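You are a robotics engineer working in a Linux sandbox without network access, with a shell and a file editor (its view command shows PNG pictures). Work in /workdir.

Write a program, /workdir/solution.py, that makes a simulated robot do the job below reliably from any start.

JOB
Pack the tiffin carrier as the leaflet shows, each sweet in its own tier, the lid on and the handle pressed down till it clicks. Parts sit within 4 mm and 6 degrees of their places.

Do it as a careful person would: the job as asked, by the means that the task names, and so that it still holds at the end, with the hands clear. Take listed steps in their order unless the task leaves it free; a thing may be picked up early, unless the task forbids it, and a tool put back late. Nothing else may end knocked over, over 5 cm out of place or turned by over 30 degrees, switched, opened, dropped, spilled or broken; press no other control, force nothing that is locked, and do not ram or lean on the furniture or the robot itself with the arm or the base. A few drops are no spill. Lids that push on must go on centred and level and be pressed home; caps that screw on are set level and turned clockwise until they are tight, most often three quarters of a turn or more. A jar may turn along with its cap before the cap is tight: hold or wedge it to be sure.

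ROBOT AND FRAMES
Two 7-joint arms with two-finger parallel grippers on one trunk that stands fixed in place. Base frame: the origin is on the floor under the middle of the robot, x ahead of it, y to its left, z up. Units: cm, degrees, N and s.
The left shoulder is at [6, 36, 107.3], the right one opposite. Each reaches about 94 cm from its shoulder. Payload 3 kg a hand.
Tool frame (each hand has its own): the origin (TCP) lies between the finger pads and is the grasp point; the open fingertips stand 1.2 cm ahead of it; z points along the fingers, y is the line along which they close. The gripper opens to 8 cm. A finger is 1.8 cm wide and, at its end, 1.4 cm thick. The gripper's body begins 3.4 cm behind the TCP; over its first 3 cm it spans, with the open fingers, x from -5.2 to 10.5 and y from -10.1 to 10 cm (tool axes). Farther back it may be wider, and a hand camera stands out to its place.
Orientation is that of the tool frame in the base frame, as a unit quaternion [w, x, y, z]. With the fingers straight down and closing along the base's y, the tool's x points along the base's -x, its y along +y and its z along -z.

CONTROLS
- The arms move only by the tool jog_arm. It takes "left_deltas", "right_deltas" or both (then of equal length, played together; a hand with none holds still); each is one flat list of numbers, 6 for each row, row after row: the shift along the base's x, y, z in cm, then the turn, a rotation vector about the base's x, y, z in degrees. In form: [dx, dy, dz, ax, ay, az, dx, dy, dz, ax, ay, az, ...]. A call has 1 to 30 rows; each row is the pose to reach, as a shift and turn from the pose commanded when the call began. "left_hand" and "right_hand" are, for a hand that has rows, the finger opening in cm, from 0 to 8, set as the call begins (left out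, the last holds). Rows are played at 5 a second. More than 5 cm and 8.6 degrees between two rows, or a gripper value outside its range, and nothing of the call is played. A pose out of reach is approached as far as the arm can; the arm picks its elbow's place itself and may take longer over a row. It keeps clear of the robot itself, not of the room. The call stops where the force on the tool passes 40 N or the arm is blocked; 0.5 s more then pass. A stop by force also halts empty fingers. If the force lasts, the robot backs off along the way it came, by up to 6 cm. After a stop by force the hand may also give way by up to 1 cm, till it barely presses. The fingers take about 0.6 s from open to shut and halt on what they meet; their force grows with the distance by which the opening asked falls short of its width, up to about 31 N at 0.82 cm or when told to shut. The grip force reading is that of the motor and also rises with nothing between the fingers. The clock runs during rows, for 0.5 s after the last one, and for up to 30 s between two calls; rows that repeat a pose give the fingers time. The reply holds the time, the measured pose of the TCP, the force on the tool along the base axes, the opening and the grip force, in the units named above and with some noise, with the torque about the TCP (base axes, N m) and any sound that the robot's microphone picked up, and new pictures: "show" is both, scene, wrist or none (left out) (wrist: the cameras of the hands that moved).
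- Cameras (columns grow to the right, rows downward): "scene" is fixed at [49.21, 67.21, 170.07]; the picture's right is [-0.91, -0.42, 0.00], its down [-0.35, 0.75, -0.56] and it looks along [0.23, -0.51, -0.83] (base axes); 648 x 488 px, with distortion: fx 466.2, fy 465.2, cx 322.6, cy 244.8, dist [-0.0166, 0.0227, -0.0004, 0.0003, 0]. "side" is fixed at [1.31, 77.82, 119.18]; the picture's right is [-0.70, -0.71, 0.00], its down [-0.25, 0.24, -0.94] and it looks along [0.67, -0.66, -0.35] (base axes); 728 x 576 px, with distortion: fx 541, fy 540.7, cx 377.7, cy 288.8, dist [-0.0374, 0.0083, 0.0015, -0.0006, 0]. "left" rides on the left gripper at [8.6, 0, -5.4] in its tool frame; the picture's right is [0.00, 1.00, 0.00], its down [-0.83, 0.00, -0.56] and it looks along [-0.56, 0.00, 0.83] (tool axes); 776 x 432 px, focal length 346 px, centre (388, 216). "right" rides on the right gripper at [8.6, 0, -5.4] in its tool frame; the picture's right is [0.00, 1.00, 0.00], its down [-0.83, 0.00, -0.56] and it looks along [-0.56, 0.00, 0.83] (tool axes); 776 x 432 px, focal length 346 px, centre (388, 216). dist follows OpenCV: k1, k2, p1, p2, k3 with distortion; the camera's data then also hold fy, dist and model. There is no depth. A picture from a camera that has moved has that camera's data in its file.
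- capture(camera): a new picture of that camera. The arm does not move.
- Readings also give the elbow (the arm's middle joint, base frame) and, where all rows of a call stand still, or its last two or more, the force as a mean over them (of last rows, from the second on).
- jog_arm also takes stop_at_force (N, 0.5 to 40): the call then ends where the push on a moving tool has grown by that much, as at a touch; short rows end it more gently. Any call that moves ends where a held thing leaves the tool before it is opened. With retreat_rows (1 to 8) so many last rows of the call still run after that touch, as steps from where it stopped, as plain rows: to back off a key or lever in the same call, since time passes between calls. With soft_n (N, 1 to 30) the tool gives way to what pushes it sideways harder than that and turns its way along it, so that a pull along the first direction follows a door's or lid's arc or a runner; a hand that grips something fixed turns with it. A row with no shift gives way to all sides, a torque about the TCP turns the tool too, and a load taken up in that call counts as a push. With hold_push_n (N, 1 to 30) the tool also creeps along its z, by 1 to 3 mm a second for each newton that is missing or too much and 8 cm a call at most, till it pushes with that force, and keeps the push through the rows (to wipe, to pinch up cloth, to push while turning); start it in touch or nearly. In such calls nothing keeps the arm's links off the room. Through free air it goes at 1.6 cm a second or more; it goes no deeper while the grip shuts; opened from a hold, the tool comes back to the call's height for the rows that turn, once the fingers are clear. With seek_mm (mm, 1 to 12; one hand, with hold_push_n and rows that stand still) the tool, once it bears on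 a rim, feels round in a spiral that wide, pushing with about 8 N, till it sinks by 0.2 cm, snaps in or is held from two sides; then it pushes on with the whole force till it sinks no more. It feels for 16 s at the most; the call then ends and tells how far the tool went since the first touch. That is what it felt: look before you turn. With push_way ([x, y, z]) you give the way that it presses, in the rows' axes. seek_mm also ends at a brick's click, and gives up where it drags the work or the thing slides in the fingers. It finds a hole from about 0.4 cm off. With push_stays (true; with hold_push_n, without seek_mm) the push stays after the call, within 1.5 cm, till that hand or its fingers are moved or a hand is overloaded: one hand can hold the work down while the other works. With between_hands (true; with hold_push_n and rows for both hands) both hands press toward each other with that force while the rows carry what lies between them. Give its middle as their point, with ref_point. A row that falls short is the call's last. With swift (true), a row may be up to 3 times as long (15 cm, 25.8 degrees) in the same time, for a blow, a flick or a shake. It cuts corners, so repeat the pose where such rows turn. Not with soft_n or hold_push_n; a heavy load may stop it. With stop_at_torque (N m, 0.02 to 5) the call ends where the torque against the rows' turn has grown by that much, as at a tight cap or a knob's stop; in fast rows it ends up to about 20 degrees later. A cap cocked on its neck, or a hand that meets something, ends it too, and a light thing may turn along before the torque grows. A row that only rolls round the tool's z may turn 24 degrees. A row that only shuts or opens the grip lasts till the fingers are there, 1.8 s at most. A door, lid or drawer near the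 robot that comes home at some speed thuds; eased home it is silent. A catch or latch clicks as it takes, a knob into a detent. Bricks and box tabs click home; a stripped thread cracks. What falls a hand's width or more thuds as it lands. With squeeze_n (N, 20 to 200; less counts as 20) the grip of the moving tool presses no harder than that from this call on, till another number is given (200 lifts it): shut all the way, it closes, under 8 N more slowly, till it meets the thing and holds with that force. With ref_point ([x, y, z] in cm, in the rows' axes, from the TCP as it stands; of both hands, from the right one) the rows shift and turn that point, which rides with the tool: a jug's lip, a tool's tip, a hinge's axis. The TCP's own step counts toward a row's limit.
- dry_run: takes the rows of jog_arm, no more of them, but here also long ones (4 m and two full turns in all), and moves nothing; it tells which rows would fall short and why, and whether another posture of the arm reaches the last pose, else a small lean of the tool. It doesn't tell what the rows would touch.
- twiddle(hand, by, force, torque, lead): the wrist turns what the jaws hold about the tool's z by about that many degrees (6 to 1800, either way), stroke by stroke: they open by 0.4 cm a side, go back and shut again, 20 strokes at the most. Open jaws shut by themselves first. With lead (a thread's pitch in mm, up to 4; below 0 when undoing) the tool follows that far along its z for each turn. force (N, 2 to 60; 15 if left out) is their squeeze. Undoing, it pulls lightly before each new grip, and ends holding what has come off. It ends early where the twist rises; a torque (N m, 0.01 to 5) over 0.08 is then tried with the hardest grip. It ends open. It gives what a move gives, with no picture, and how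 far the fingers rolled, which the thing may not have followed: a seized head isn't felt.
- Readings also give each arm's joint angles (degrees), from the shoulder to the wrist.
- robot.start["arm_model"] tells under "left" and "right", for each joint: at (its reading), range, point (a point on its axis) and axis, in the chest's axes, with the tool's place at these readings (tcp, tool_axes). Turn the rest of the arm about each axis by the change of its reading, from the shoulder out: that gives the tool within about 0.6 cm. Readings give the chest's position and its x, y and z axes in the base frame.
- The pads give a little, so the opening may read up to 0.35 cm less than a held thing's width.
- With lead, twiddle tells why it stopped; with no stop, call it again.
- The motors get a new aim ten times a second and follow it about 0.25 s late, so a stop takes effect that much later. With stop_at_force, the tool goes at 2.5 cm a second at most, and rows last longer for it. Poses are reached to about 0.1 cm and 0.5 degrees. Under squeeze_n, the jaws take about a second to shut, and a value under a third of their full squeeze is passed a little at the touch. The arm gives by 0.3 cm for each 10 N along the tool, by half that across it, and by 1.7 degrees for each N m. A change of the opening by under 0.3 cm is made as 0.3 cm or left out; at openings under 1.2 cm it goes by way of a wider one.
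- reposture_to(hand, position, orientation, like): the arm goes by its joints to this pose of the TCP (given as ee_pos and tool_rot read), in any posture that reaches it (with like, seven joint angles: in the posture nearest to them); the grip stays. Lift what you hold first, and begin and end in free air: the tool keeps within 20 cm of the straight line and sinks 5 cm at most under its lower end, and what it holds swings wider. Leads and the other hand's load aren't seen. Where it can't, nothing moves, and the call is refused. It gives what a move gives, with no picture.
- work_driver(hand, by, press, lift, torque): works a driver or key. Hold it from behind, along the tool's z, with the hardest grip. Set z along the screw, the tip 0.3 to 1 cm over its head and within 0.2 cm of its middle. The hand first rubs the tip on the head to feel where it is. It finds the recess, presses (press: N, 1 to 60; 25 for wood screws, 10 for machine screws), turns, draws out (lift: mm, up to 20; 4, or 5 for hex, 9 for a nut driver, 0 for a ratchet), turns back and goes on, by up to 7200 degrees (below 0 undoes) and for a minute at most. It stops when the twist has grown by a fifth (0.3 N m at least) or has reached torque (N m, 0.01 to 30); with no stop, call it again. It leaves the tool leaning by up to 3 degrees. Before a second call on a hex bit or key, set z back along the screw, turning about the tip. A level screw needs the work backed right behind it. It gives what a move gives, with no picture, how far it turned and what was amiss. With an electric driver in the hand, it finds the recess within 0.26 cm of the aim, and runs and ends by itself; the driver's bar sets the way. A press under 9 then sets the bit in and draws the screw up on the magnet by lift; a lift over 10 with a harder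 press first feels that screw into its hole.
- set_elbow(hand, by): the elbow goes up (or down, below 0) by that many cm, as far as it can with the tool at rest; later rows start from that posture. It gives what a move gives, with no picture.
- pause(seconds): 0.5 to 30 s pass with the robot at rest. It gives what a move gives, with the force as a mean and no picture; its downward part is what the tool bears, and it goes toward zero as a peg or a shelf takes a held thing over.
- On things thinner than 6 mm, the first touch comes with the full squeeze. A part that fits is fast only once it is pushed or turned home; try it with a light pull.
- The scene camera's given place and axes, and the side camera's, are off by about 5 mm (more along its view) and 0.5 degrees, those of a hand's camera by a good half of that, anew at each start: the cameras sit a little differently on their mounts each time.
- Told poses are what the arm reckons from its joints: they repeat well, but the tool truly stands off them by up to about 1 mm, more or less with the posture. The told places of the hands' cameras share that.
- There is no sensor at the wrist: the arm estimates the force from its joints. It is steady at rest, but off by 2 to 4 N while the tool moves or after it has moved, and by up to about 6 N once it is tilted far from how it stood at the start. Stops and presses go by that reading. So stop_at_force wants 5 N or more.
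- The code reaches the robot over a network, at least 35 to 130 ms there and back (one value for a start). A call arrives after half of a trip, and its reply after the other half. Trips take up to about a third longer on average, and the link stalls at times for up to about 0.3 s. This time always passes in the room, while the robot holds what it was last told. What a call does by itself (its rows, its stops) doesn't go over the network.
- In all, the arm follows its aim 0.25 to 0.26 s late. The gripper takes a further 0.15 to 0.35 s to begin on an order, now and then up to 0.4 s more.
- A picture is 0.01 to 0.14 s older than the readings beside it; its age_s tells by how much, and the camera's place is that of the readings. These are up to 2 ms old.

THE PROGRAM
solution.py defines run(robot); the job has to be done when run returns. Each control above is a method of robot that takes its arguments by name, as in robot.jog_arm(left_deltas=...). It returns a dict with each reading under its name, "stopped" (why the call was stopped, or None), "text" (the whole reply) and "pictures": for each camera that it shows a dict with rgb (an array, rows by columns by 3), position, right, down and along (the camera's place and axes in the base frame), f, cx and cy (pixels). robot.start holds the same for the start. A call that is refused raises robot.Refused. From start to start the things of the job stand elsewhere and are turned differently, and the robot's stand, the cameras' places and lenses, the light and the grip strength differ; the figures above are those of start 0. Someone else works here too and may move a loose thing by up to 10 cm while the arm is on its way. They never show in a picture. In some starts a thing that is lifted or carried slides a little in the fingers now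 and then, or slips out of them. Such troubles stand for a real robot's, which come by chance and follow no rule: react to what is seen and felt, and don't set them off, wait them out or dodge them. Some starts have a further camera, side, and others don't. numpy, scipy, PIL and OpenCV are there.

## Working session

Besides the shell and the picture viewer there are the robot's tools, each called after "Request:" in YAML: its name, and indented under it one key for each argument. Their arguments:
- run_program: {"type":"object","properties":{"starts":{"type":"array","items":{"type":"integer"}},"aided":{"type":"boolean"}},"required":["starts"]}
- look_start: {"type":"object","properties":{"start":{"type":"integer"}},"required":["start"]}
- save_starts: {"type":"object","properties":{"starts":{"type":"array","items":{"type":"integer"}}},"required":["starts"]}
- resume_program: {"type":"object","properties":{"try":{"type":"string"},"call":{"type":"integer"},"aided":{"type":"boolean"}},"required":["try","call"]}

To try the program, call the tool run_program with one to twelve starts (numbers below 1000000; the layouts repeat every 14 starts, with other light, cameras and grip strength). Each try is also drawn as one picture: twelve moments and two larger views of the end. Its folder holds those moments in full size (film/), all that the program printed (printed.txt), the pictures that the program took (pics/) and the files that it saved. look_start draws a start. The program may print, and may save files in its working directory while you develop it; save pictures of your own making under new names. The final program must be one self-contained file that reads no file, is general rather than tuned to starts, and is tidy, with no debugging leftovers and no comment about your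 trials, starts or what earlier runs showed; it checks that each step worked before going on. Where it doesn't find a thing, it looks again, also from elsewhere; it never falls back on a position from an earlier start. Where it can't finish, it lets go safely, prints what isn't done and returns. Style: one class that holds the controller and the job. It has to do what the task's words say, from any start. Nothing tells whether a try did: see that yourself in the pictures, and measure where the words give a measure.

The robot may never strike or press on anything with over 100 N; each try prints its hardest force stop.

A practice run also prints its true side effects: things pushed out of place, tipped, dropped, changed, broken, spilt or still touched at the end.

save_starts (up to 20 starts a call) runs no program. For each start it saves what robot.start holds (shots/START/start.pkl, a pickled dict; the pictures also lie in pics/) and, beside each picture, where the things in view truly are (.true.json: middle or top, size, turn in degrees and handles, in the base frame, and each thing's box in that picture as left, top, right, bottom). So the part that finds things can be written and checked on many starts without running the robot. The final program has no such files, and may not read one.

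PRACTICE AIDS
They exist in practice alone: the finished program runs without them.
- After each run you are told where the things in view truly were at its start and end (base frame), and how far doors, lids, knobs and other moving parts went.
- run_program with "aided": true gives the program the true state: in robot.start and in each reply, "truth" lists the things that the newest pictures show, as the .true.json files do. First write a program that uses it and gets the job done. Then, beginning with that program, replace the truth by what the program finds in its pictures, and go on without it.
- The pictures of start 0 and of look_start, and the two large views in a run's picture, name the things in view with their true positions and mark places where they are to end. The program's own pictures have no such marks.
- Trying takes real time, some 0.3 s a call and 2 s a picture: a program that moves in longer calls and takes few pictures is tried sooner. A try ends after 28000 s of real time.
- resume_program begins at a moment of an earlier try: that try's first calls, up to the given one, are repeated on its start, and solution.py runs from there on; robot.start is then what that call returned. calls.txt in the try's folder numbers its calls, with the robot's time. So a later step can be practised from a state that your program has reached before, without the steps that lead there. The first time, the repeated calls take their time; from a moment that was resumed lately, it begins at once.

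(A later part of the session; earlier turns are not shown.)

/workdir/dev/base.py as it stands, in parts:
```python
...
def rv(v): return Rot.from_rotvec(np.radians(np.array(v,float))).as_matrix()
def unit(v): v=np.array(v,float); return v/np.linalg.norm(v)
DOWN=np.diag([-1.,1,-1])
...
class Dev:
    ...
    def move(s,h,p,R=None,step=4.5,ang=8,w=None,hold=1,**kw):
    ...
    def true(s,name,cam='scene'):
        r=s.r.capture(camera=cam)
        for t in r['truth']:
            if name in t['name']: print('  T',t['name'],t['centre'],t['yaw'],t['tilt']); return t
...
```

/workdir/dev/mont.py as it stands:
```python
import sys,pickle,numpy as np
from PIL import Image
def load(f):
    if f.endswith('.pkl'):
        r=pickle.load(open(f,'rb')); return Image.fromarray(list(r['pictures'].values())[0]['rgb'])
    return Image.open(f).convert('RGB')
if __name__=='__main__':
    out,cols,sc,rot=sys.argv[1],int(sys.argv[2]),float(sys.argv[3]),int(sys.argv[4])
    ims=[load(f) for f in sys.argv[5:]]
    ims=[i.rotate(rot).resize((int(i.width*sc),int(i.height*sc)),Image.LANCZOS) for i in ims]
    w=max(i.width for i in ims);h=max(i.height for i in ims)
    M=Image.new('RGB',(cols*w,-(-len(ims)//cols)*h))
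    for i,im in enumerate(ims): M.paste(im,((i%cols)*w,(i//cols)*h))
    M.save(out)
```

View /tmp/a.png

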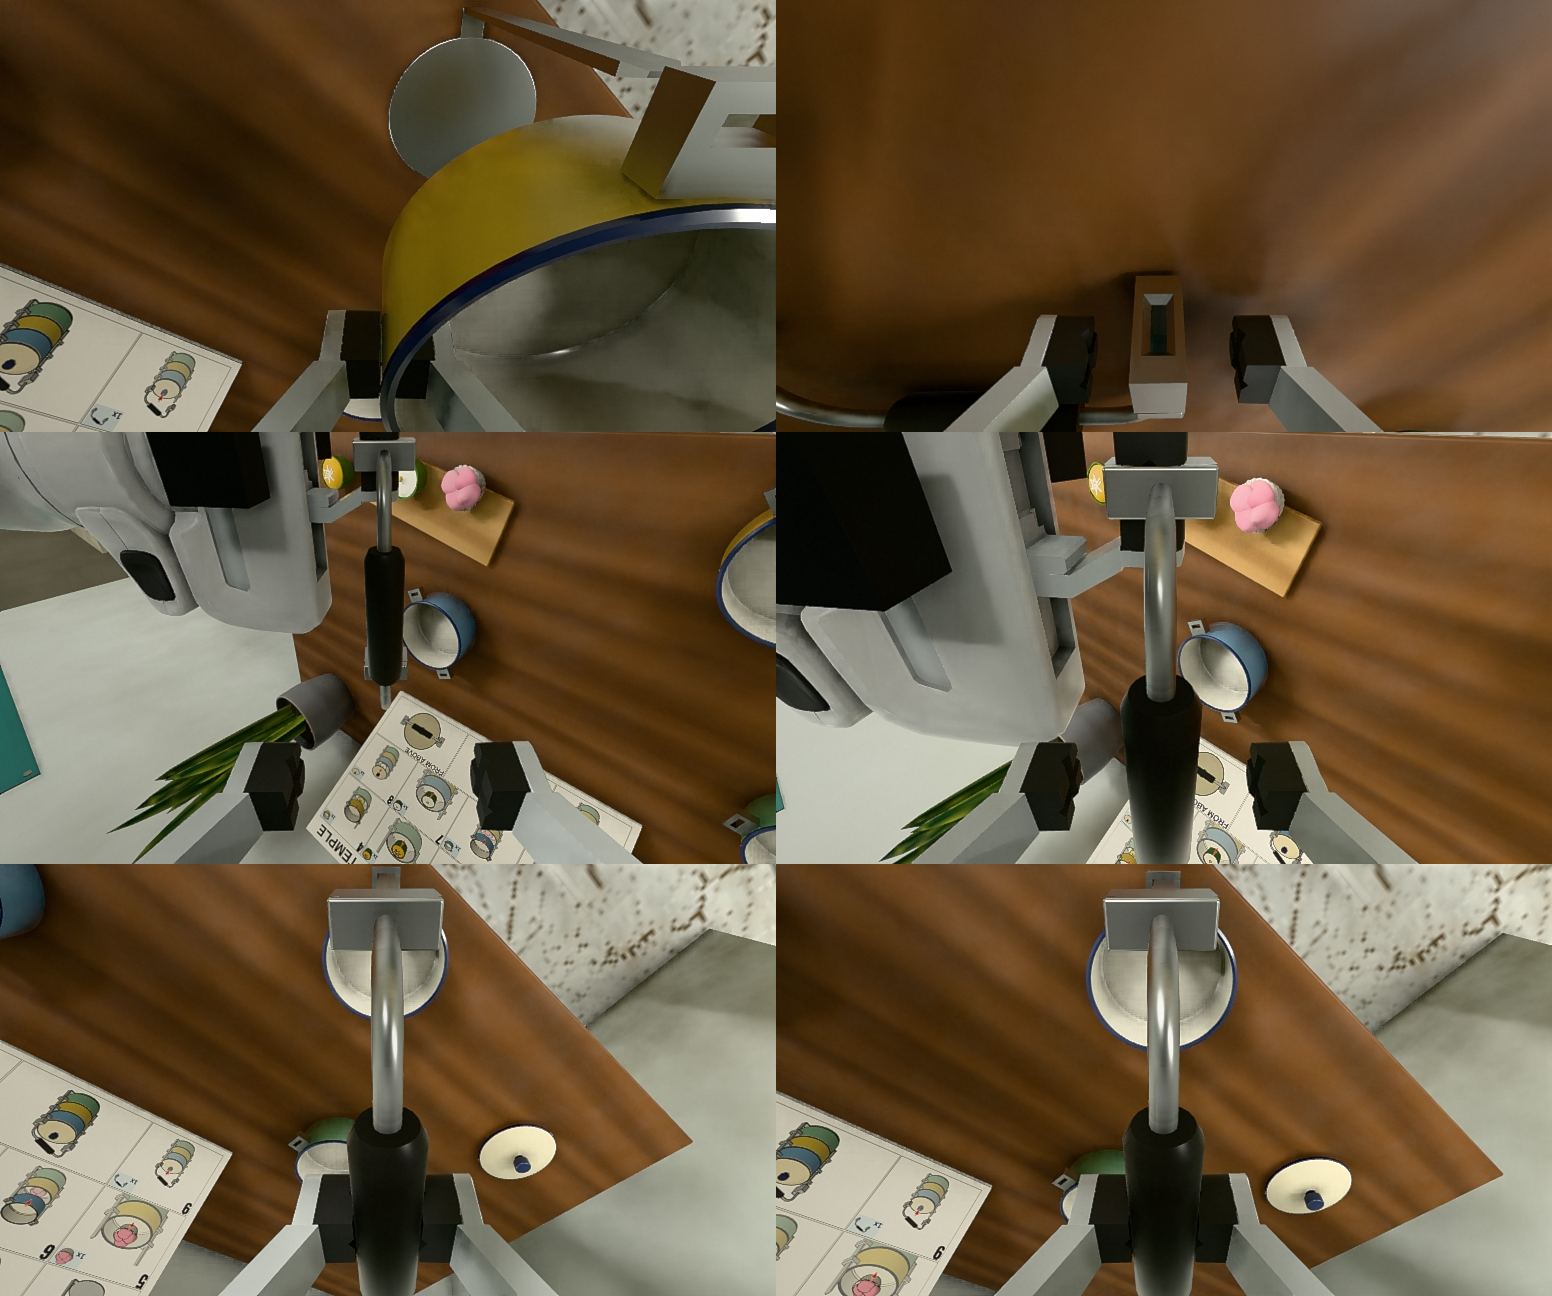

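```bash
cd /workdir; cat dev/base.py > solution.py; cat >> solution.py <<'EOF'
def run(robot):
    d=Dev(robot)
    known=set(robot.start)
    def j(dz,**k):
        r=robot.jog_arm(left_deltas=[0,0,dz,0,0,0]*3,**k)
        print(round(dz,2),r['left_ee_pos'][2],r['left_contact_force'],r['left_width'],{k:v for k,v in r.items() if k not in known and 'mean' not in k},[l for l in r['text'].split('\n') if not l.startswith(('left','right','chest','time'))])
        return r
    for dz in (-.7,-.4,-.4,-.4,-.3): j(dz)
    for k in range(10): j(-.1)
    d.true('handle')
EOF
```

```text
(no output)
```

Request:
resume_program:
  try: "005_start0"
  call: 95
  aided: true

```text
start 0: the program ran to its end; ended at 146 s after 16 calls; force stops 0; side effects: pinto handle is still touched; picture: runs/007_start0/film.png
truly, at the start (base frame, cm): tiffin frame middle [76.3, 3.9, 80.7], turned -92.0 degrees; green tiffin tier middle [88.2, 30.6, 74.6], turned -96.0 degrees; palm cake middle [61.5, -35.6, 73.6], turned 131.0 degrees; yellow tiffin tier middle [69.9, 22.8, 74.6], turned -180.0 degrees; cotton cake middle [61.1, -12.4, 74.4], turned 113.0 degrees; blue tiffin tier middle [81.3, -14.1, 74.6], turned -152.0 degrees; coconut custard middle [60.8, -21.0, 74.4], turned 173.0 degrees; tiffin lid middle [72.7, 51.1, 73.8], turned -52.0 degrees; tiffin handle middle [81.3, -33.6, 73.3], turned -150.0 degrees; sweets board middle [63.6, -18.4, 72.4], turned -104.0 degrees
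truly, at the end (base frame, cm): tiffin frame middle [62.9, 17.9, 80.7], turned -140.0 degrees; green tiffin tier middle [88.2, 30.6, 74.6], turned -96.0 degrees; palm cake middle [61.5, -35.6, 73.6], turned 131.0 degrees; yellow tiffin tier middle [63.0, 17.9, 74.9], turned -140.0 degrees; cotton cake middle [61.1, -12.4, 74.4], turned 113.0 degrees; blue tiffin tier middle [81.3, -14.1, 74.6], turned -152.0 degrees; coconut custard middle [60.7, -21.0, 74.4], turned 173.0 degrees; tiffin lid middle [72.7, 51.1, 73.8], turned -52.0 degrees; tiffin handle middle [63.0, 17.9, 91.6], turned -140.0 degrees; sweets board middle [63.6, -18.4, 72.4], turned -104.0 degrees
-0.7 96.29 [-1.1, -0.1, -0.2] 1.71 {"left joints allow a turn about the tool's z of": [270.0, -70.0]} []
-0.4 95.99 [0.5, -0.2, 2.2] 1.71 {"left joints allow a turn about the tool's z of": [270.0, -70.0]} []
-0.4 95.45 [-0.4, -1.1, 0.8] 1.71 {"left joints allow a turn about the tool's z of": [300.0, -70.0]} []
-0.4 95.01 [0.3, -0.3, 0.9] 1.71 {"left joints allow a turn about the tool's z of": [300.0, -70.0]} []
-0.3 94.79 [-1.2, 0.8, 0.8] 1.71 {"left joints allow a turn about the tool's z of": [300.0, -70.0]} []
-0.1 94.67 [-1.6, 0.8, 0.4] 1.71 {"left joints allow a turn about the tool's z of": [300.0, -70.0]} []
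-0.1 94.54 [-0.8, -0.1, 0.7] 1.71 {"left joints allow a turn about the tool's z of": [300.0, -70.0]} []
-0.1 94.5 [0.1, 0.8, 1.1] 1.71 {"left joints allow a turn about the tool's z of": [300.0, -70.0]} []
-0.1 94.49 [0.1, 0.8, 2.3] 1.71 {"left joints allow a turn about the tool's z of": [300.0, -70.0]} []
-0.1 94.49 [-0.4, 0.7, 4.1] 1.71 {"left joints allow a turn about the tool's z of": [300.0, -70.0]} []
-0.1 94.48 [-0.8, 1.0, 6.1] 1.71 {"left joints allow a turn about the tool's z of": [300.0, -70.0]} []
-0.1 94.48 [-1.3, 1.3, 8.1] 1.71 {"left joints allow a turn about the tool's z of": [300.0, -70.0]} []
-0.1 94.48 [-2.0, 1.6, 10.0] 1.71 {"left joints allow a turn about the tool's z of": [300.0, -70.0]} []
-0.1 94.47 [-1.1, 2.3, 11.4] 1.71 {"left joints allow a turn about the tool's z of": [300.0, -70.0]} []
-0.1 94.47 [-3.6, 2.1, 13.9] 1.71 {"left joints allow a turn about the tool's z of": [300.0, -70.0]} []
  T tiffin handle [63.0, 17.9, 91.6] -140.0 0
```

```bash
cd /workdir; tail -1 runs/007_start0/calls.txt; cat dev/base.py > solution.py; cat >> solution.py <<'EOF'
def run(robot):
    d=Dev(robot)
    known=set(robot.start)
    def j(dz,n=3,**k):
        r=robot.jog_arm(left_deltas=[0,0,dz,0,0,0]*n,**k)
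        print(round(dz,2),r['left_ee_pos'][2],r['left_contact_force'],r['left_width'],r['stopped'],[l for l in r['text'].split('\n') if not l.startswith(('left','right','chest','time'))])
        return r
    j(.8); j(.5); d.true('handle'); d.true('frame'); j(-.5); j(0,left_hand=4); j(4); j(0,6,left_hand=0); j(-1.9)
    for k in range(14):
        if j(-.17)['stopped']: break
    j(3); d.true('handle')
EOF
```

```text
111 146.1 s capture
```

Request:
resume_program:
  try: "007_start0"
  call: 110
  aided: true

```text
start 0: the program ran to its end; ended at 173 s after 25 calls; force stops 1, the hardest at 40 N; side effects: none; picture: runs/008_start0/film.png
truly, at the start (base frame, cm): tiffin frame middle [76.3, 3.9, 80.7], turned -92.0 degrees; green tiffin tier middle [88.2, 30.6, 74.6], turned -96.0 degrees; palm cake middle [61.5, -35.6, 73.6], turned 131.0 degrees; yellow tiffin tier middle [69.9, 22.8, 74.6], turned -180.0 degrees; cotton cake middle [61.1, -12.4, 74.4], turned 113.0 degrees; blue tiffin tier middle [81.3, -14.1, 74.6], turned -152.0 degrees; coconut custard middle [60.8, -21.0, 74.4], turned 173.0 degrees; tiffin lid middle [72.7, 51.1, 73.8], turned -52.0 degrees; tiffin handle middle [81.3, -33.6, 73.3], turned -150.0 degrees; sweets board middle [63.6, -18.4, 72.4], turned -104.0 degrees
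truly, at the end (base frame, cm): tiffin frame middle [63.0, 17.9, 80.7], turned -140.0 degrees; green tiffin tier middle [88.2, 30.6, 74.6], turned -96.0 degrees; palm cake middle [61.5, -35.6, 73.6], turned 131.0 degrees; yellow tiffin tier middle [63.1, 17.9, 74.9], turned -140.0 degrees; cotton cake middle [61.1, -12.4, 74.4], turned 113.0 degrees; blue tiffin tier middle [81.3, -14.1, 74.6], turned -152.0 degrees; coconut custard middle [60.7, -21.0, 74.4], turned 173.0 degrees; tiffin lid middle [72.7, 51.1, 73.8], turned -52.0 degrees; tiffin handle middle [63.0, 17.9, 91.5], turned -140.0 degrees; sweets board middle [63.6, -18.4, 72.4], turned -104.0 degrees
0.8 94.55 [0.2, 0.1, 0.0] 1.71 None []
0.5 95.06 [-1.8, -0.7, -0.9] 1.71 None []
  T tiffin handle [62.9, 17.9, 92.1] -140.0 0
  T tiffin frame [62.9, 17.9, 80.7] -140.0 0
-0.5 94.58 [-0.6, -0.4, 0.3] 1.71 None []
0 94.59 [-0.7, -0.5, 0.3] 4.0 None []
4 98.6 [-0.3, -0.8, -0.8] 4.0 None []
0 98.6 [-0.1, -1.1, -0.8] 0.0 None []
-1.9 96.66 [-0.8, 1.2, -0.3] 0.0 None []
-0.17 96.57 [-0.8, 0.9, 0.6] 0.0 None []
-0.17 96.55 [-1.3, 0.9, 3.4] 0.0 None []
-0.17 96.54 [-1.9, 1.1, 5.7] 0.0 None []
-0.17 96.52 [-3.1, 1.5, 9.2] 0.0 None []
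-0.17 96.5 [-1.2, 0.4, 13.5] 0.0 None []
-0.17 96.48 [-1.1, 0.6, 15.8] 0.0 None []
-0.17 96.4 [-5.5, 1.8, 17.7] 0.0 None ['heard: snap']
-0.17 96.39 [-4.8, 0.7, 19.8] 0.0 None []
-0.17 96.39 [-5.3, 1.4, 23.7] 0.0 None []
-0.17 96.39 [-5.0, 1.3, 26.0] 0.0 None []
-0.17 96.38 [-5.7, 1.8, 28.9] 0.0 None []
-0.17 96.38 [-6.1, 1.7, 31.2] 0.0 None []
-0.17 96.39 [-7.4, 2.4, 34.8] 0.0 None []
-0.17 96.46 [-2.0, 0.5, 3.9] 0.0 stopped in row 3 (left hand): the force on the tool passed its limit at 40 N (the readings are from after the stop); the commanded pose is now the measured one ['stops so far: 1, the hardest at 40 N', 'stopped in row 3 (left hand): the force on the tool passed its limit at 40 N (the readings are from after the stop); the commanded pose is now the measured one']
3 99.38 [-1.1, 0.0, -0.7] 0.0 None ['stops so far: 1, the hardest at 40 N']
  T tiffin handle [63.0, 17.9, 91.5] -140.0 0
```

```bash
cd /workdir; cat dev/base.py > solution.py; cat >> solution.py <<'EOF'
def run(robot):
    d=Dev(robot); T={}; n=[0]
    S={'left':np.array([6,36,107.3]),'right':np.array([6,-36,107.3])}
    Y=lambda a: rv([0,0,a])@DOWN
    park={'left':[56,32,110],'right':[56,-16,110]}
    def snap(h,tag):
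        r=robot.capture(camera=h); n[0]+=1
        for t in r['truth']: T[t['name']]=t
        r['hand']=h; r['tag']=tag
        pickle.dump(r,open('v%02d_%s_%s.pkl'%(n[0],h,tag),'wb'))
    for t in robot.start['truth']: T[t['name']]=t
    def margin(h,p,R):
        W=p-20.7*R[:,2]; v=S[h]-W; v-=R[:,2]*(v@R[:,2]); return 71.9-np.linalg.norm(W+8.8*unit(v)-S[h])
    for h in ('left','right'): d.move(h,park[h],DOWN)
    for h in ('left','right'): snap(h,'survey')
    d.move('left',[56,48,108],DOWN); snap('left','survey2'); d.move('right',[56,2,108],DOWN); snap('right','survey2'); d.move('right',[50,-36,110],DOWN)
    def view(h,name,yaw,height):
        c=np.array(T[name]['centre']); b=np.degrees(np.arctan2(*(c-S[h])[1::-1])); ax=np.array([np.sin(np.radians(b)),-np.cos(np.radians(b)),0])
        for lean in range(0,50,5):
            R=rv(ax*lean)@Y(b+yaw); p=np.array([c[0],c[1],74])-height*R[:,2]
            if margin(h,p,R)>1.5: break
        F=np.array(T['tiffin frame']['centre'])
        if np.linalg.norm(p[:2]-F[:2])<26: p[2]=max(p[2],95+lean/8)
        d.move(h,[*d.cmd[h][0][:2],max(101,d.cmd[h][0][2])]) if d.cmd[h][0][2]<95 and 0 else None
        if d.cmd[h][0][2]<97: d.move(h,d.cmd[h][0]+[-4,0,0]+np.array([0,0,100-d.cmd[h][0][2]]))
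        if p[2]<97: d.move(h,[p[0]-4,p[1],100],R)
        d.move(h,p,R,hold=2); snap(h,name.replace(' ','-'))
    def dist(h,name): return np.linalg.norm((np.array(T[name]['centre'])-S[h])[:2])
    for y in (0,80,0,-80,-160)[1:]: view('left','yellow tiffin tier',y,16)
    view('left','tiffin frame',-60,22); view('left','tiffin frame',20,22); view('left','green tiffin tier',0,16); view('left','tiffin lid',0,14)
    sweets=['palm cake','cotton cake','coconut custard']
    for s in sweets:
        if dist('left',s)<dist('right',s): view('left',s,0,13)
    d.move('left',d.cmd['left'][0]*[1,1,0]+[-4,0,103]); d.move('left',[50,40,110],DOWN)
    for y in (-60,60): view('right','blue tiffin tier',y,16)
    for y in (90,0): view('right','tiffin handle',y,14)
    for s in sweets:
        if dist('left',s)>=dist('right',s): view('right',s,0,13)
    d.move('right',d.cmd['right'][0]*[1,1,0]+[-4,0,103]); d.move('right',park['right'],DOWN,w=2); snap('right','narrow')
    d.move('right',[78,-22,110],rv([0,-25,0])@DOWN,w=5); snap('right','far')
    pickle.dump(T,open('truth.pkl','wb'))
EOF
```

```text
(no output)
```

Request:
run_program:
  starts: [14,15,16,17,18,19,22,23,24,25,26,27]
  aided: true

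```text
start 14: the program ran to its end; ended at 98 s after 74 calls; force stops 0; side effects: none; picture: runs/009_start14/film.png
truly, at the start (base frame, cm): tiffin frame middle [76.3, 3.9, 80.7], turned -92.0 degrees; green tiffin tier middle [88.2, 30.6, 74.6], turned -96.0 degrees; palm cake middle [61.5, -35.6, 73.6], turned 131.0 degrees; yellow tiffin tier middle [69.9, 22.8, 74.6], turned -180.0 degrees; cotton cake middle [61.1, -12.4, 74.4], turned 113.0 degrees; blue tiffin tier middle [81.3, -14.1, 74.6], turned -152.0 degrees; coconut custard middle [60.8, -21.0, 74.4], turned 173.0 degrees; tiffin lid middle [72.7, 51.1, 73.8], turned -52.0 degrees; tiffin handle middle [81.3, -33.6, 73.3], turned -150.0 degrees; sweets board middle [63.6, -18.4, 72.4], turned -104.0 degrees
truly, at the end (base frame, cm): tiffin frame middle [76.3, 3.9, 80.7], turned -92.0 degrees; green tiffin tier middle [88.2, 30.6, 74.6], turned -96.0 degrees; palm cake middle [61.5, -35.6, 73.6], turned 131.0 degrees; yellow tiffin tier middle [69.9, 22.8, 74.6], turned -180.0 degrees; cotton cake middle [61.1, -12.4, 74.4], turned 113.0 degrees; blue tiffin tier middle [81.3, -14.1, 74.6], turned -152.0 degrees; coconut custard middle [60.8, -21.0, 74.4], turned 173.0 degrees; tiffin lid middle [72.7, 51.1, 73.8], turned -52.0 degrees; tiffin handle middle [81.3, -33.6, 73.3], turned -150.0 degrees; sweets board middle [63.6, -18.4, 72.4], turned -104.0 degrees
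r [ 56.02 -15.93 110.01] err 0.07 0.3 None F [0.8, 1.2, 1.4] w 2 2.04 0.1 {}
r [ 77.99 -21.95 109.94] err 0.08 0.2 None F [-0.8, -0.2, 1.1] w 5 5.04 0.1 {}

start 15: the program ran to its end; ended at 96 s after 74 calls; force stops 0; side effects: none; picture: runs/009_start15/film.png
truly, at the start (base frame, cm): tiffin frame middle [71.6, 10.5, 80.7], turned 84.0 degrees; green tiffin tier middle [84.0, 28.2, 74.6], turned -108.0 degrees; palm cake middle [62.9, -25.4, 74.1], turned 52.0 degrees; yellow tiffin tier middle [64.8, 41.8, 74.6], turned -78.0 degrees; cotton cake middle [61.8, -14.0, 74.4], turned 171.0 degrees; blue tiffin tier middle [85.4, -3.4, 74.6], turned -86.0 degrees; coconut custard middle [66.4, 25.8, 73.6], turned 72.0 degrees; tiffin lid middle [82.1, 48.7, 73.8], turned 146.0 degrees; tiffin handle middle [78.5, -21.3, 73.3], turned 161.0 degrees; sweets board middle [62.4, -12.6, 72.4], turned -84.0 degrees
truly, at the end (base frame, cm): tiffin frame middle [71.6, 10.5, 80.7], turned 84.0 degrees; green tiffin tier middle [84.0, 28.2, 74.6], turned -108.0 degrees; palm cake middle [62.9, -25.4, 74.1], turned 52.0 degrees; yellow tiffin tier middle [64.8, 41.8, 74.6], turned -78.0 degrees; cotton cake middle [61.8, -14.0, 74.4], turned 171.0 degrees; blue tiffin tier middle [85.4, -3.4, 74.6], turned -86.0 degrees; coconut custard middle [66.4, 25.8, 73.6], turned 72.0 degrees; tiffin lid middle [82.1, 48.7, 73.8], turned 146.0 degrees; tiffin handle middle [78.5, -21.3, 73.3], turned 161.0 degrees; sweets board middle [62.4, -12.6, 72.4], turned -84.0 degrees
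r [ 55.97 -16.05 109.99] err 0.06 0.2 None F [1.3, 0.3, -2.0] w 2 2.0 0.1 {}
r [ 77.99 -22.01 109.96] err 0.04 0.2 None F [0.3, -0.7, -2.0] w 5 5.0 0.1 {}

start 16: the program ran to its end; ended at 98 s after 74 calls; force stops 0; side effects: none; picture: runs/009_start16/film.png
truly, at the start (base frame, cm): tiffin frame middle [82.5, 24.8, 80.7], turned 26.0 degrees; green tiffin tier middle [81.2, 59.3, 74.6], turned 71.0 degrees; palm cake middle [71.2, -18.1, 73.6], turned 16.0 degrees; yellow tiffin tier middle [71.4, 41.3, 74.6], turned 168.0 degrees; cotton cake middle [65.0, 20.9, 74.4], turned -179.0 degrees; blue tiffin tier middle [83.7, 5.9, 74.6], turned -31.0 degrees; coconut custard middle [58.9, -1.8, 73.6], turned -68.0 degrees; tiffin lid middle [63.7, 63.3, 73.8], turned -72.0 degrees; tiffin handle middle [90.3, -14.6, 73.3], turned 140.0 degrees; sweets board middle [65.9, 10.1, 72.4], turned -76.0 degrees
truly, at the end (base frame, cm): tiffin frame middle [82.5, 24.8, 80.7], turned 26.0 degrees; green tiffin tier middle [81.2, 59.3, 74.6], turned 71.0 degrees; palm cake middle [71.2, -18.1, 73.6], turned 16.0 degrees; yellow tiffin tier middle [71.4, 41.3, 74.6], turned 168.0 degrees; cotton cake middle [65.0, 20.9, 74.4], turned -179.0 degrees; blue tiffin tier middle [83.7, 5.9, 74.6], turned -31.0 degrees; coconut custard middle [58.9, -1.8, 73.6], turned -68.0 degrees; tiffin lid middle [63.7, 63.3, 73.8], turned -72.0 degrees; tiffin handle middle [90.3, -14.6, 73.3], turned 140.0 degrees
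r [ 55.96 -16.   110.  ] err 0.04 0.4 None F [0.4, -0.6, -0.7] w 2 1.98 0.1 {}
r [ 78.   -21.98 109.96] err 0.04 0.2 None F [-0.1, 0.0, -1.4] w 5 4.99 0.0 {}

start 17: the program ran to its end; ended at 93 s after 74 calls; force stops 0; side effects: none; picture: runs/009_start17/film.png
truly, at the start (base frame, cm): tiffin frame middle [80.9, 12.3, 80.7], turned -84.0 degrees; green tiffin tier middle [84.9, 32.8, 74.6], turned -174.0 degrees; palm cake middle [66.0, -19.3, 74.1], turned 74.0 degrees; yellow tiffin tier middle [65.6, 31.6, 74.6], turned -24.0 degrees; cotton cake middle [66.6, 16.9, 73.6], turned -112.0 degrees; blue tiffin tier middle [82.0, -8.0, 74.6], turned -23.0 degrees; coconut custard middle [58.8, 18.6, 73.6], turned 89.0 degrees; tiffin lid middle [86.5, 56.3, 73.8], turned 140.0 degrees; tiffin handle middle [79.7, -23.0, 73.3], turned 170.0 degrees; sweets board middle [64.6, -6.8, 72.4], turned -85.0 degrees
truly, at the end (base frame, cm): tiffin frame middle [80.9, 12.3, 80.7], turned -84.0 degrees; green tiffin tier middle [84.9, 32.8, 74.6], turned -174.0 degrees; palm cake middle [66.0, -19.3, 74.1], turned 74.0 degrees; yellow tiffin tier middle [65.6, 31.6, 74.6], turned -24.0 degrees; cotton cake middle [66.6, 16.9, 73.6], turned -112.0 degrees; blue tiffin tier middle [82.0, -8.0, 74.6], turned -23.0 degrees; coconut custard middle [58.8, 18.6, 73.6], turned 89.0 degrees; tiffin lid middle [86.5, 56.3, 73.8], turned 140.0 degrees; tiffin handle middle [79.7, -23.0, 73.3], turned 170.0 degrees; sweets board middle [64.6, -6.8, 72.4], turned -85.0 degrees
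r [ 55.98 -15.96 110.04] err 0.06 0.4 None F [1.6, 1.1, 0.6] w 2 2.01 0.1 {}
r [ 78.05 -22.04 109.96] err 0.08 0.2 None F [0.6, 0.1, -2.9] w 5 5.01 0.1 {}

start 18: the program ran to its end; ended at 98 s after 74 calls; force stops 0; side effects: none; picture: runs/009_start18/film.png
truly, at the start (base frame, cm): tiffin frame middle [83.0, 14.7, 80.7], turned 151.0 degrees; green tiffin tier middle [87.6, 38.8, 74.6], turned 74.0 degrees; palm cake middle [74.7, -31.9, 73.6], turned 152.0 degrees; yellow tiffin tier middle [65.8, 34.5, 74.6], turned 4.0 degrees; cotton cake middle [59.9, -9.9, 74.4], turned 47.0 degrees; blue tiffin tier middle [86.7, -7.3, 74.6], turned 105.0 degrees; coconut custard middle [74.9, -22.6, 73.6], turned 96.0 degrees; tiffin lid middle [70.8, 52.0, 73.8], turned -179.0 degrees; tiffin handle middle [71.8, -3.6, 73.3], turned 87.0 degrees; sweets board middle [61.5, -2.7, 72.4], turned -91.0 degrees
truly, at the end (base frame, cm): tiffin frame middle [83.0, 14.7, 80.7], turned 151.0 degrees; green tiffin tier middle [87.6, 38.8, 74.6], turned 74.0 degrees; palm cake middle [74.7, -31.9, 73.6], turned 152.0 degrees; yellow tiffin tier middle [65.8, 34.5, 74.6], turned 4.0 degrees; cotton cake middle [59.9, -9.9, 74.4], turned 47.0 degrees; blue tiffin tier middle [86.7, -7.3, 74.6], turned 105.0 degrees; coconut custard middle [74.9, -22.6, 73.6], turned 96.0 degrees; tiffin lid middle [70.8, 52.0, 73.8], turned -179.0 degrees; tiffin handle middle [71.8, -3.6, 73.3], turned 87.0 degrees
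r [ 55.98 -15.99 110.07] err 0.07 0.2 None F [0.7, -0.7, 1.2] w 2 2.05 0.0 {}
r [ 78.09 -22.02 109.93] err 0.12 0.1 None F [-0.1, -2.2, 0.1] w 5 5.05 0.2 {}

start 19: the program ran to its end; ended at 98 s after 74 calls; force stops 0; side effects: none; picture: runs/009_start19/film.png
truly, at the start (base frame, cm): tiffin frame middle [81.7, 13.3, 80.7], turned 107.0 degrees; green tiffin tier middle [82.9, 34.5, 74.6], turned 5.0 degrees; palm cake middle [67.9, 6.7, 73.6], turned 141.0 degrees; yellow tiffin tier middle [64.1, 23.4, 74.6], turned -36.0 degrees; cotton cake middle [57.7, -11.5, 73.6], turned -47.0 degrees; blue tiffin tier middle [79.2, -12.7, 74.6], turned -88.0 degrees; coconut custard middle [60.8, -22.6, 74.1], turned 69.0 degrees; tiffin lid middle [90.7, 50.8, 73.8], turned 180.0 degrees; tiffin handle middle [79.6, -30.0, 73.3], turned -148.0 degrees; sweets board middle [64.5, -10.0, 72.4], turned -90.0 degrees
truly, at the end (base frame, cm): tiffin frame middle [81.7, 13.3, 80.7], turned 107.0 degrees; green tiffin tier middle [82.9, 34.5, 74.6], turned 5.0 degrees; palm cake middle [67.9, 6.7, 73.6], turned 141.0 degrees; yellow tiffin tier middle [64.1, 23.4, 74.6], turned -36.0 degrees; cotton cake middle [57.7, -11.5, 73.6], turned -47.0 degrees; blue tiffin tier middle [79.2, -12.7, 74.6], turned -88.0 degrees; coconut custard middle [60.8, -22.6, 74.1], turned 69.0 degrees; tiffin lid middle [90.7, 50.8, 73.8], turned 180.0 degrees; tiffin handle middle [79.6, -30.0, 73.3], turned -148.0 degrees; sweets board middle [64.5, -10.0, 72.4], turned -90.0 degrees
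r [ 55.99 -16.01 110.04] err 0.04 0.3 None F [0.9, 0.9, 0.2] w 2 1.98 0.1 {}
r [ 78.05 -22.01 109.92] err 0.09 0.2 None F [-0.3, 2.1, -0.8] w 5 4.97 0.0 {}

start 22: the program ran to its end; ended at 103 s after 74 calls; force stops 0; side effects: none; picture: runs/009_start22/film.png
truly, at the start (base frame, cm): tiffin frame middle [82.8, 16.9, 80.7], turned 146.0 degrees; green tiffin tier middle [79.8, 39.8, 74.6], turned 156.0 degrees; palm cake middle [60.3, 19.3, 73.6], turned 69.0 degrees; yellow tiffin tier middle [62.3, 35.6, 74.6], turned 101.0 degrees; cotton cake middle [58.8, 2.9, 74.1], turned -121.0 degrees; blue tiffin tier middle [81.5, -1.6, 74.6], turned -91.0 degrees; coconut custard middle [71.9, -25.2, 73.6], turned -157.0 degrees; tiffin lid middle [80.0, 57.0, 73.8], turned -109.0 degrees; tiffin handle middle [85.2, -22.1, 73.3], turned -116.0 degrees; sweets board middle [64.5, -5.0, 72.4], turned -90.0 degrees
truly, at the end (base frame, cm): tiffin frame middle [82.8, 16.9, 80.7], turned 146.0 degrees; green tiffin tier middle [79.8, 39.8, 74.6], turned 156.0 degrees; palm cake middle [60.3, 19.3, 73.6], turned 69.0 degrees; yellow tiffin tier middle [62.3, 35.6, 74.6], turned 101.0 degrees; cotton cake middle [58.8, 2.9, 74.1], turned -121.0 degrees; blue tiffin tier middle [81.5, -1.6, 74.6], turned -91.0 degrees; coconut custard middle [71.9, -25.2, 73.6], turned -157.0 degrees; tiffin lid middle [80.0, 57.0, 73.8], turned -109.0 degrees; tiffin handle middle [85.2, -22.1, 73.3], turned -116.0 degrees; sweets board middle [64.5, -5.0, 72.4], turned -90.0 degrees
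r [ 56.05 -15.99 109.99] err 0.05 0.2 None F [-1.6, 0.0, 0.0] w 2 1.96 0.1 {}
r [ 78.01 -21.99 109.98] err 0.02 0.2 None F [-1.8, 0.9, -0.5] w 5 4.96 0.1 {}

start 23: the program ran to its end; ended at 103 s after 74 calls; force stops 0; side effects: none; picture: runs/009_start23/film.png
truly, at the start (base frame, cm): tiffin frame middle [81.2, 12.1, 80.7], turned -20.0 degrees; green tiffin tier middle [82.9, 48.9, 74.6], turned 53.0 degrees; palm cake middle [63.9, 4.4, 73.6], turned -104.0 degrees; yellow tiffin tier middle [64.2, 17.5, 74.6], turned 101.0 degrees; cotton cake middle [84.1, 28.1, 73.6], turned 39.0 degrees; blue tiffin tier middle [83.1, -6.7, 74.6], turned -175.0 degrees; coconut custard middle [57.5, -5.5, 73.6], turned -110.0 degrees; tiffin lid middle [64.9, 45.3, 73.8], turned -29.0 degrees; tiffin handle middle [78.1, -23.5, 73.3], turned -138.0 degrees; sweets board middle [64.5, -10.0, 72.4], turned -90.0 degrees
truly, at the end (base frame, cm): tiffin frame middle [81.2, 12.1, 80.7], turned -20.0 degrees; green tiffin tier middle [82.9, 48.9, 74.6], turned 53.0 degrees; palm cake middle [63.9, 4.4, 73.6], turned -104.0 degrees; yellow tiffin tier middle [64.2, 17.5, 74.6], turned 101.0 degrees; cotton cake middle [84.1, 28.1, 73.6], turned 39.0 degrees; blue tiffin tier middle [83.1, -6.7, 74.6], turned -175.0 degrees; coconut custard middle [57.5, -5.5, 73.6], turned -110.0 degrees; tiffin lid middle [64.9, 45.3, 73.8], turned -29.0 degrees; tiffin handle middle [78.1, -23.5, 73.3], turned -138.0 degrees; sweets board middle [64.5, -10.0, 72.4], turned -90.0 degrees
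r [ 56.   -16.09 110.02] err 0.09 0.2 None F [-1.1, 0.3, -0.7] w 2 2.04 0.0 {}
r [ 78.03 -21.99 109.99] err 0.03 0.2 None F [-0.9, -0.9, -0.9] w 5 5.04 0.0 {}

start 24: the program ran to its end; ended at 105 s after 74 calls; force stops 0; side effects: none; picture: runs/009_start24/film.png
truly, at the start (base frame, cm): tiffin frame middle [66.1, 7.8, 80.7], turned -154.0 degrees; green tiffin tier middle [85.9, 32.8, 74.6], turned -133.0 degrees; palm cake middle [67.2, -24.3, 74.4], turned -167.0 degrees; yellow tiffin tier middle [64.5, 30.7, 74.6], turned 106.0 degrees; cotton cake middle [80.6, 18.9, 73.6], turned -113.0 degrees; blue tiffin tier middle [86.2, -8.6, 74.6], turned 135.0 degrees; coconut custard middle [76.2, -26.5, 73.6], turned -65.0 degrees; tiffin lid middle [66.4, 51.5, 73.8], turned -4.0 degrees; tiffin handle middle [91.0, -28.6, 73.3], turned -147.0 degrees; sweets board middle [64.2, -14.9, 72.4], turned -87.0 degrees
truly, at the end (base frame, cm): tiffin frame middle [66.1, 7.8, 80.7], turned -154.0 degrees; green tiffin tier middle [85.9, 32.8, 74.6], turned -133.0 degrees; palm cake middle [67.2, -24.3, 74.4], turned -167.0 degrees; yellow tiffin tier middle [64.5, 30.7, 74.6], turned 106.0 degrees; cotton cake middle [80.6, 18.9, 73.6], turned -113.0 degrees; blue tiffin tier middle [86.2, -8.6, 74.6], turned 135.0 degrees; coconut custard middle [76.2, -26.5, 73.6], turned -65.0 degrees; tiffin lid middle [66.4, 51.5, 73.8], turned -4.0 degrees; tiffin handle middle [91.0, -28.6, 73.3], turned -147.0 degrees; sweets board middle [64.2, -14.9, 72.4], turned -87.0 degrees
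r [ 56.   -16.01 110.01] err 0.01 0.3 None F [1.6, -0.1, -0.1] w 2 2.0 0.0 {}
r [ 77.99 -22.05 109.99] err 0.05 0.2 None F [0.2, -1.7, 1.0] w 5 5.02 0.0 {}

start 25: the program ran to its end; ended at 101 s after 74 calls; force stops 0; side effects: none; picture: runs/009_start25/film.png
truly, at the start (base frame, cm): tiffin frame middle [75.6, 15.6, 80.7], turned -82.0 degrees; green tiffin tier middle [90.4, 23.9, 74.6], turned -93.0 degrees; palm cake middle [61.1, 2.8, 74.1], turned -87.0 degrees; yellow tiffin tier middle [67.6, 33.6, 74.6], turned 13.0 degrees; cotton cake middle [63.7, 18.6, 73.6], turned -6.0 degrees; blue tiffin tier middle [78.7, -9.1, 74.6], turned 177.0 degrees; coconut custard middle [77.0, 1.6, 73.6], turned 81.0 degrees; tiffin lid middle [77.7, 52.9, 73.8], turned -75.0 degrees; tiffin handle middle [76.9, -27.9, 73.3], turned 116.0 degrees; sweets board middle [64.5, -10.0, 72.4], turned -90.0 degrees
truly, at the end (base frame, cm): tiffin frame middle [75.6, 15.6, 80.7], turned -82.0 degrees; green tiffin tier middle [90.4, 23.9, 74.6], turned -93.0 degrees; palm cake middle [61.1, 2.8, 74.1], turned -87.0 degrees; yellow tiffin tier middle [67.6, 33.6, 74.6], turned 13.0 degrees; cotton cake middle [63.7, 18.6, 73.6], turned -6.0 degrees; blue tiffin tier middle [78.7, -9.1, 74.6], turned 177.0 degrees; coconut custard middle [77.0, 1.6, 73.6], turned 81.0 degrees; tiffin lid middle [77.7, 52.9, 73.8], turned -75.0 degrees; tiffin handle middle [76.9, -27.9, 73.3], turned 116.0 degrees; sweets board middle [64.5, -10.0, 72.4], turned -90.0 degrees
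r [ 56.   -16.03 109.99] err 0.03 0.3 None F [1.4, 0.0, -0.4] w 2 2.05 0.0 {}
r [ 78.02 -22.08 109.94] err 0.10 0.2 None F [2.2, 0.0, 1.6] w 5 5.06 0.1 {}

start 26: the program ran to its end; ended at 102 s after 74 calls; force stops 0; side effects: none; picture: runs/009_start26/film.png
truly, at the start (base frame, cm): tiffin frame middle [65.0, 27.8, 80.7], turned -30.0 degrees; green tiffin tier middle [91.7, 30.4, 74.6], turned -87.0 degrees; palm cake middle [68.6, -33.7, 73.6], turned -34.0 degrees; yellow tiffin tier middle [63.3, 5.8, 74.6], turned -85.0 degrees; cotton cake middle [78.5, 13.0, 73.6], turned -46.0 degrees; blue tiffin tier middle [88.3, -8.4, 74.6], turned -24.0 degrees; coconut custard middle [70.5, -16.6, 74.2], turned -49.0 degrees; tiffin lid middle [76.6, 52.1, 73.8], turned -150.0 degrees; tiffin handle middle [84.0, -25.5, 73.3], turned -22.0 degrees; sweets board middle [65.4, -14.9, 72.4], turned -90.0 degrees
truly, at the end (base frame, cm): tiffin frame middle [65.0, 27.8, 80.7], turned -30.0 degrees; green tiffin tier middle [91.7, 30.4, 74.6], turned -87.0 degrees; palm cake middle [68.6, -33.7, 73.6], turned -34.0 degrees; yellow tiffin tier middle [63.3, 5.8, 74.6], turned -85.0 degrees; cotton cake middle [78.5, 13.0, 73.6], turned -46.0 degrees; blue tiffin tier middle [88.3, -8.4, 74.6], turned -24.0 degrees; coconut custard middle [70.5, -16.6, 74.2], turned -49.0 degrees; tiffin lid middle [76.6, 52.1, 73.8], turned -150.0 degrees; tiffin handle middle [84.0, -25.5, 73.3], turned -22.0 degrees; sweets board middle [65.4, -14.9, 72.4], turned -90.0 degrees
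r [ 56.01 -15.98 109.94] err 0.06 0.2 None F [-0.6, 0.0, 0.0] w 2 1.95 0.0 {}
r [ 78.04 -22.08 109.93] err 0.11 0.2 None F [0.4, -0.5, -1.2] w 5 4.95 0.0 {}

start 27: the program ran to its end; ended at 98 s after 74 calls; force stops 0; side effects: none; picture: runs/009_start27/film.png
truly, at the start (base frame, cm): tiffin frame middle [78.6, 12.2, 80.7], turned 47.0 degrees; green tiffin tier middle [82.8, 31.8, 74.6], turned -144.0 degrees; palm cake middle [58.3, -25.1, 74.0], turned 174.0 degrees; yellow tiffin tier middle [64.1, 32.8, 74.6], turned -112.0 degrees; cotton cake middle [64.4, 0.7, 73.6], turned 74.0 degrees; blue tiffin tier middle [77.7, -11.4, 74.6], turned -108.0 degrees; coconut custard middle [62.3, 11.5, 73.6], turned -7.0 degrees; tiffin lid middle [83.5, 54.7, 73.8], turned -96.0 degrees; tiffin handle middle [91.1, -30.9, 73.3], turned 140.0 degrees; sweets board middle [64.5, -15.0, 72.4], turned -90.0 degrees
truly, at the end (base frame, cm): tiffin frame middle [78.6, 12.2, 80.7], turned 47.0 degrees; green tiffin tier middle [82.8, 31.8, 74.6], turned -144.0 degrees; palm cake middle [58.3, -25.1, 74.0], turned 174.0 degrees; yellow tiffin tier middle [64.1, 32.8, 74.6], turned -112.0 degrees; cotton cake middle [64.4, 0.7, 73.6], turned 74.0 degrees; blue tiffin tier middle [77.7, -11.4, 74.6], turned -108.0 degrees; coconut custard middle [62.3, 11.5, 73.6], turned -7.0 degrees; tiffin lid middle [83.5, 54.7, 73.8], turned -96.0 degrees; tiffin handle middle [91.1, -30.9, 73.3], turned 140.0 degrees; sweets board middle [64.5, -15.0, 72.4], turned -90.0 degrees
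r [ 55.99 -15.98 110.02] err 0.03 0.4 None F [1.1, -0.6, -0.2] w 2 1.98 0.1 {}
r [ 78.03 -22.05 109.94] err 0.08 0.4 None F [0.1, -0.3, -1.3] w 5 4.98 0.1 {}
```

```bash
cd /workdir
ls runs/009_start14 | tr '\n' ' '; python3 dev/mont.py /tmp/a.png 3 0.66 180 runs/009_start*/v01*.pkl; python3 dev/mont.py /tmp/b.png 3 0.66 180 runs/009_start*/v02*.pkl
```

```text
calls.txt film film.png pics printed.txt solution.py truth.pkl v01_left_survey.pkl v02_right_survey.pkl v03_left_survey2.pkl v04_right_survey2.pkl v05_left_yellow-tiffin-tier.pkl v06_left_yellow-tiffin-tier.pkl v07_left_yellow-tiffin-tier.pkl v08_left_yellow-tiffin-tier.pkl v09_left_tiffin-frame.pkl v10_left_tiffin-frame.pkl v11_left_green-tiffin-tier.pkl v12_left_tiffin-lid.pkl v13_right_blue-tiffin-tier.pkl v14_right_blue-tiffin-tier.pkl v15_right_tiffin-handle.pkl v16_right_tiffin-handle.pkl v17_right_palm-cake.pkl v18_right_cotton-cake.pkl v19_right_coconut-custard.pkl v20_right_narrow.pkl v21_right_far.pkl 
```

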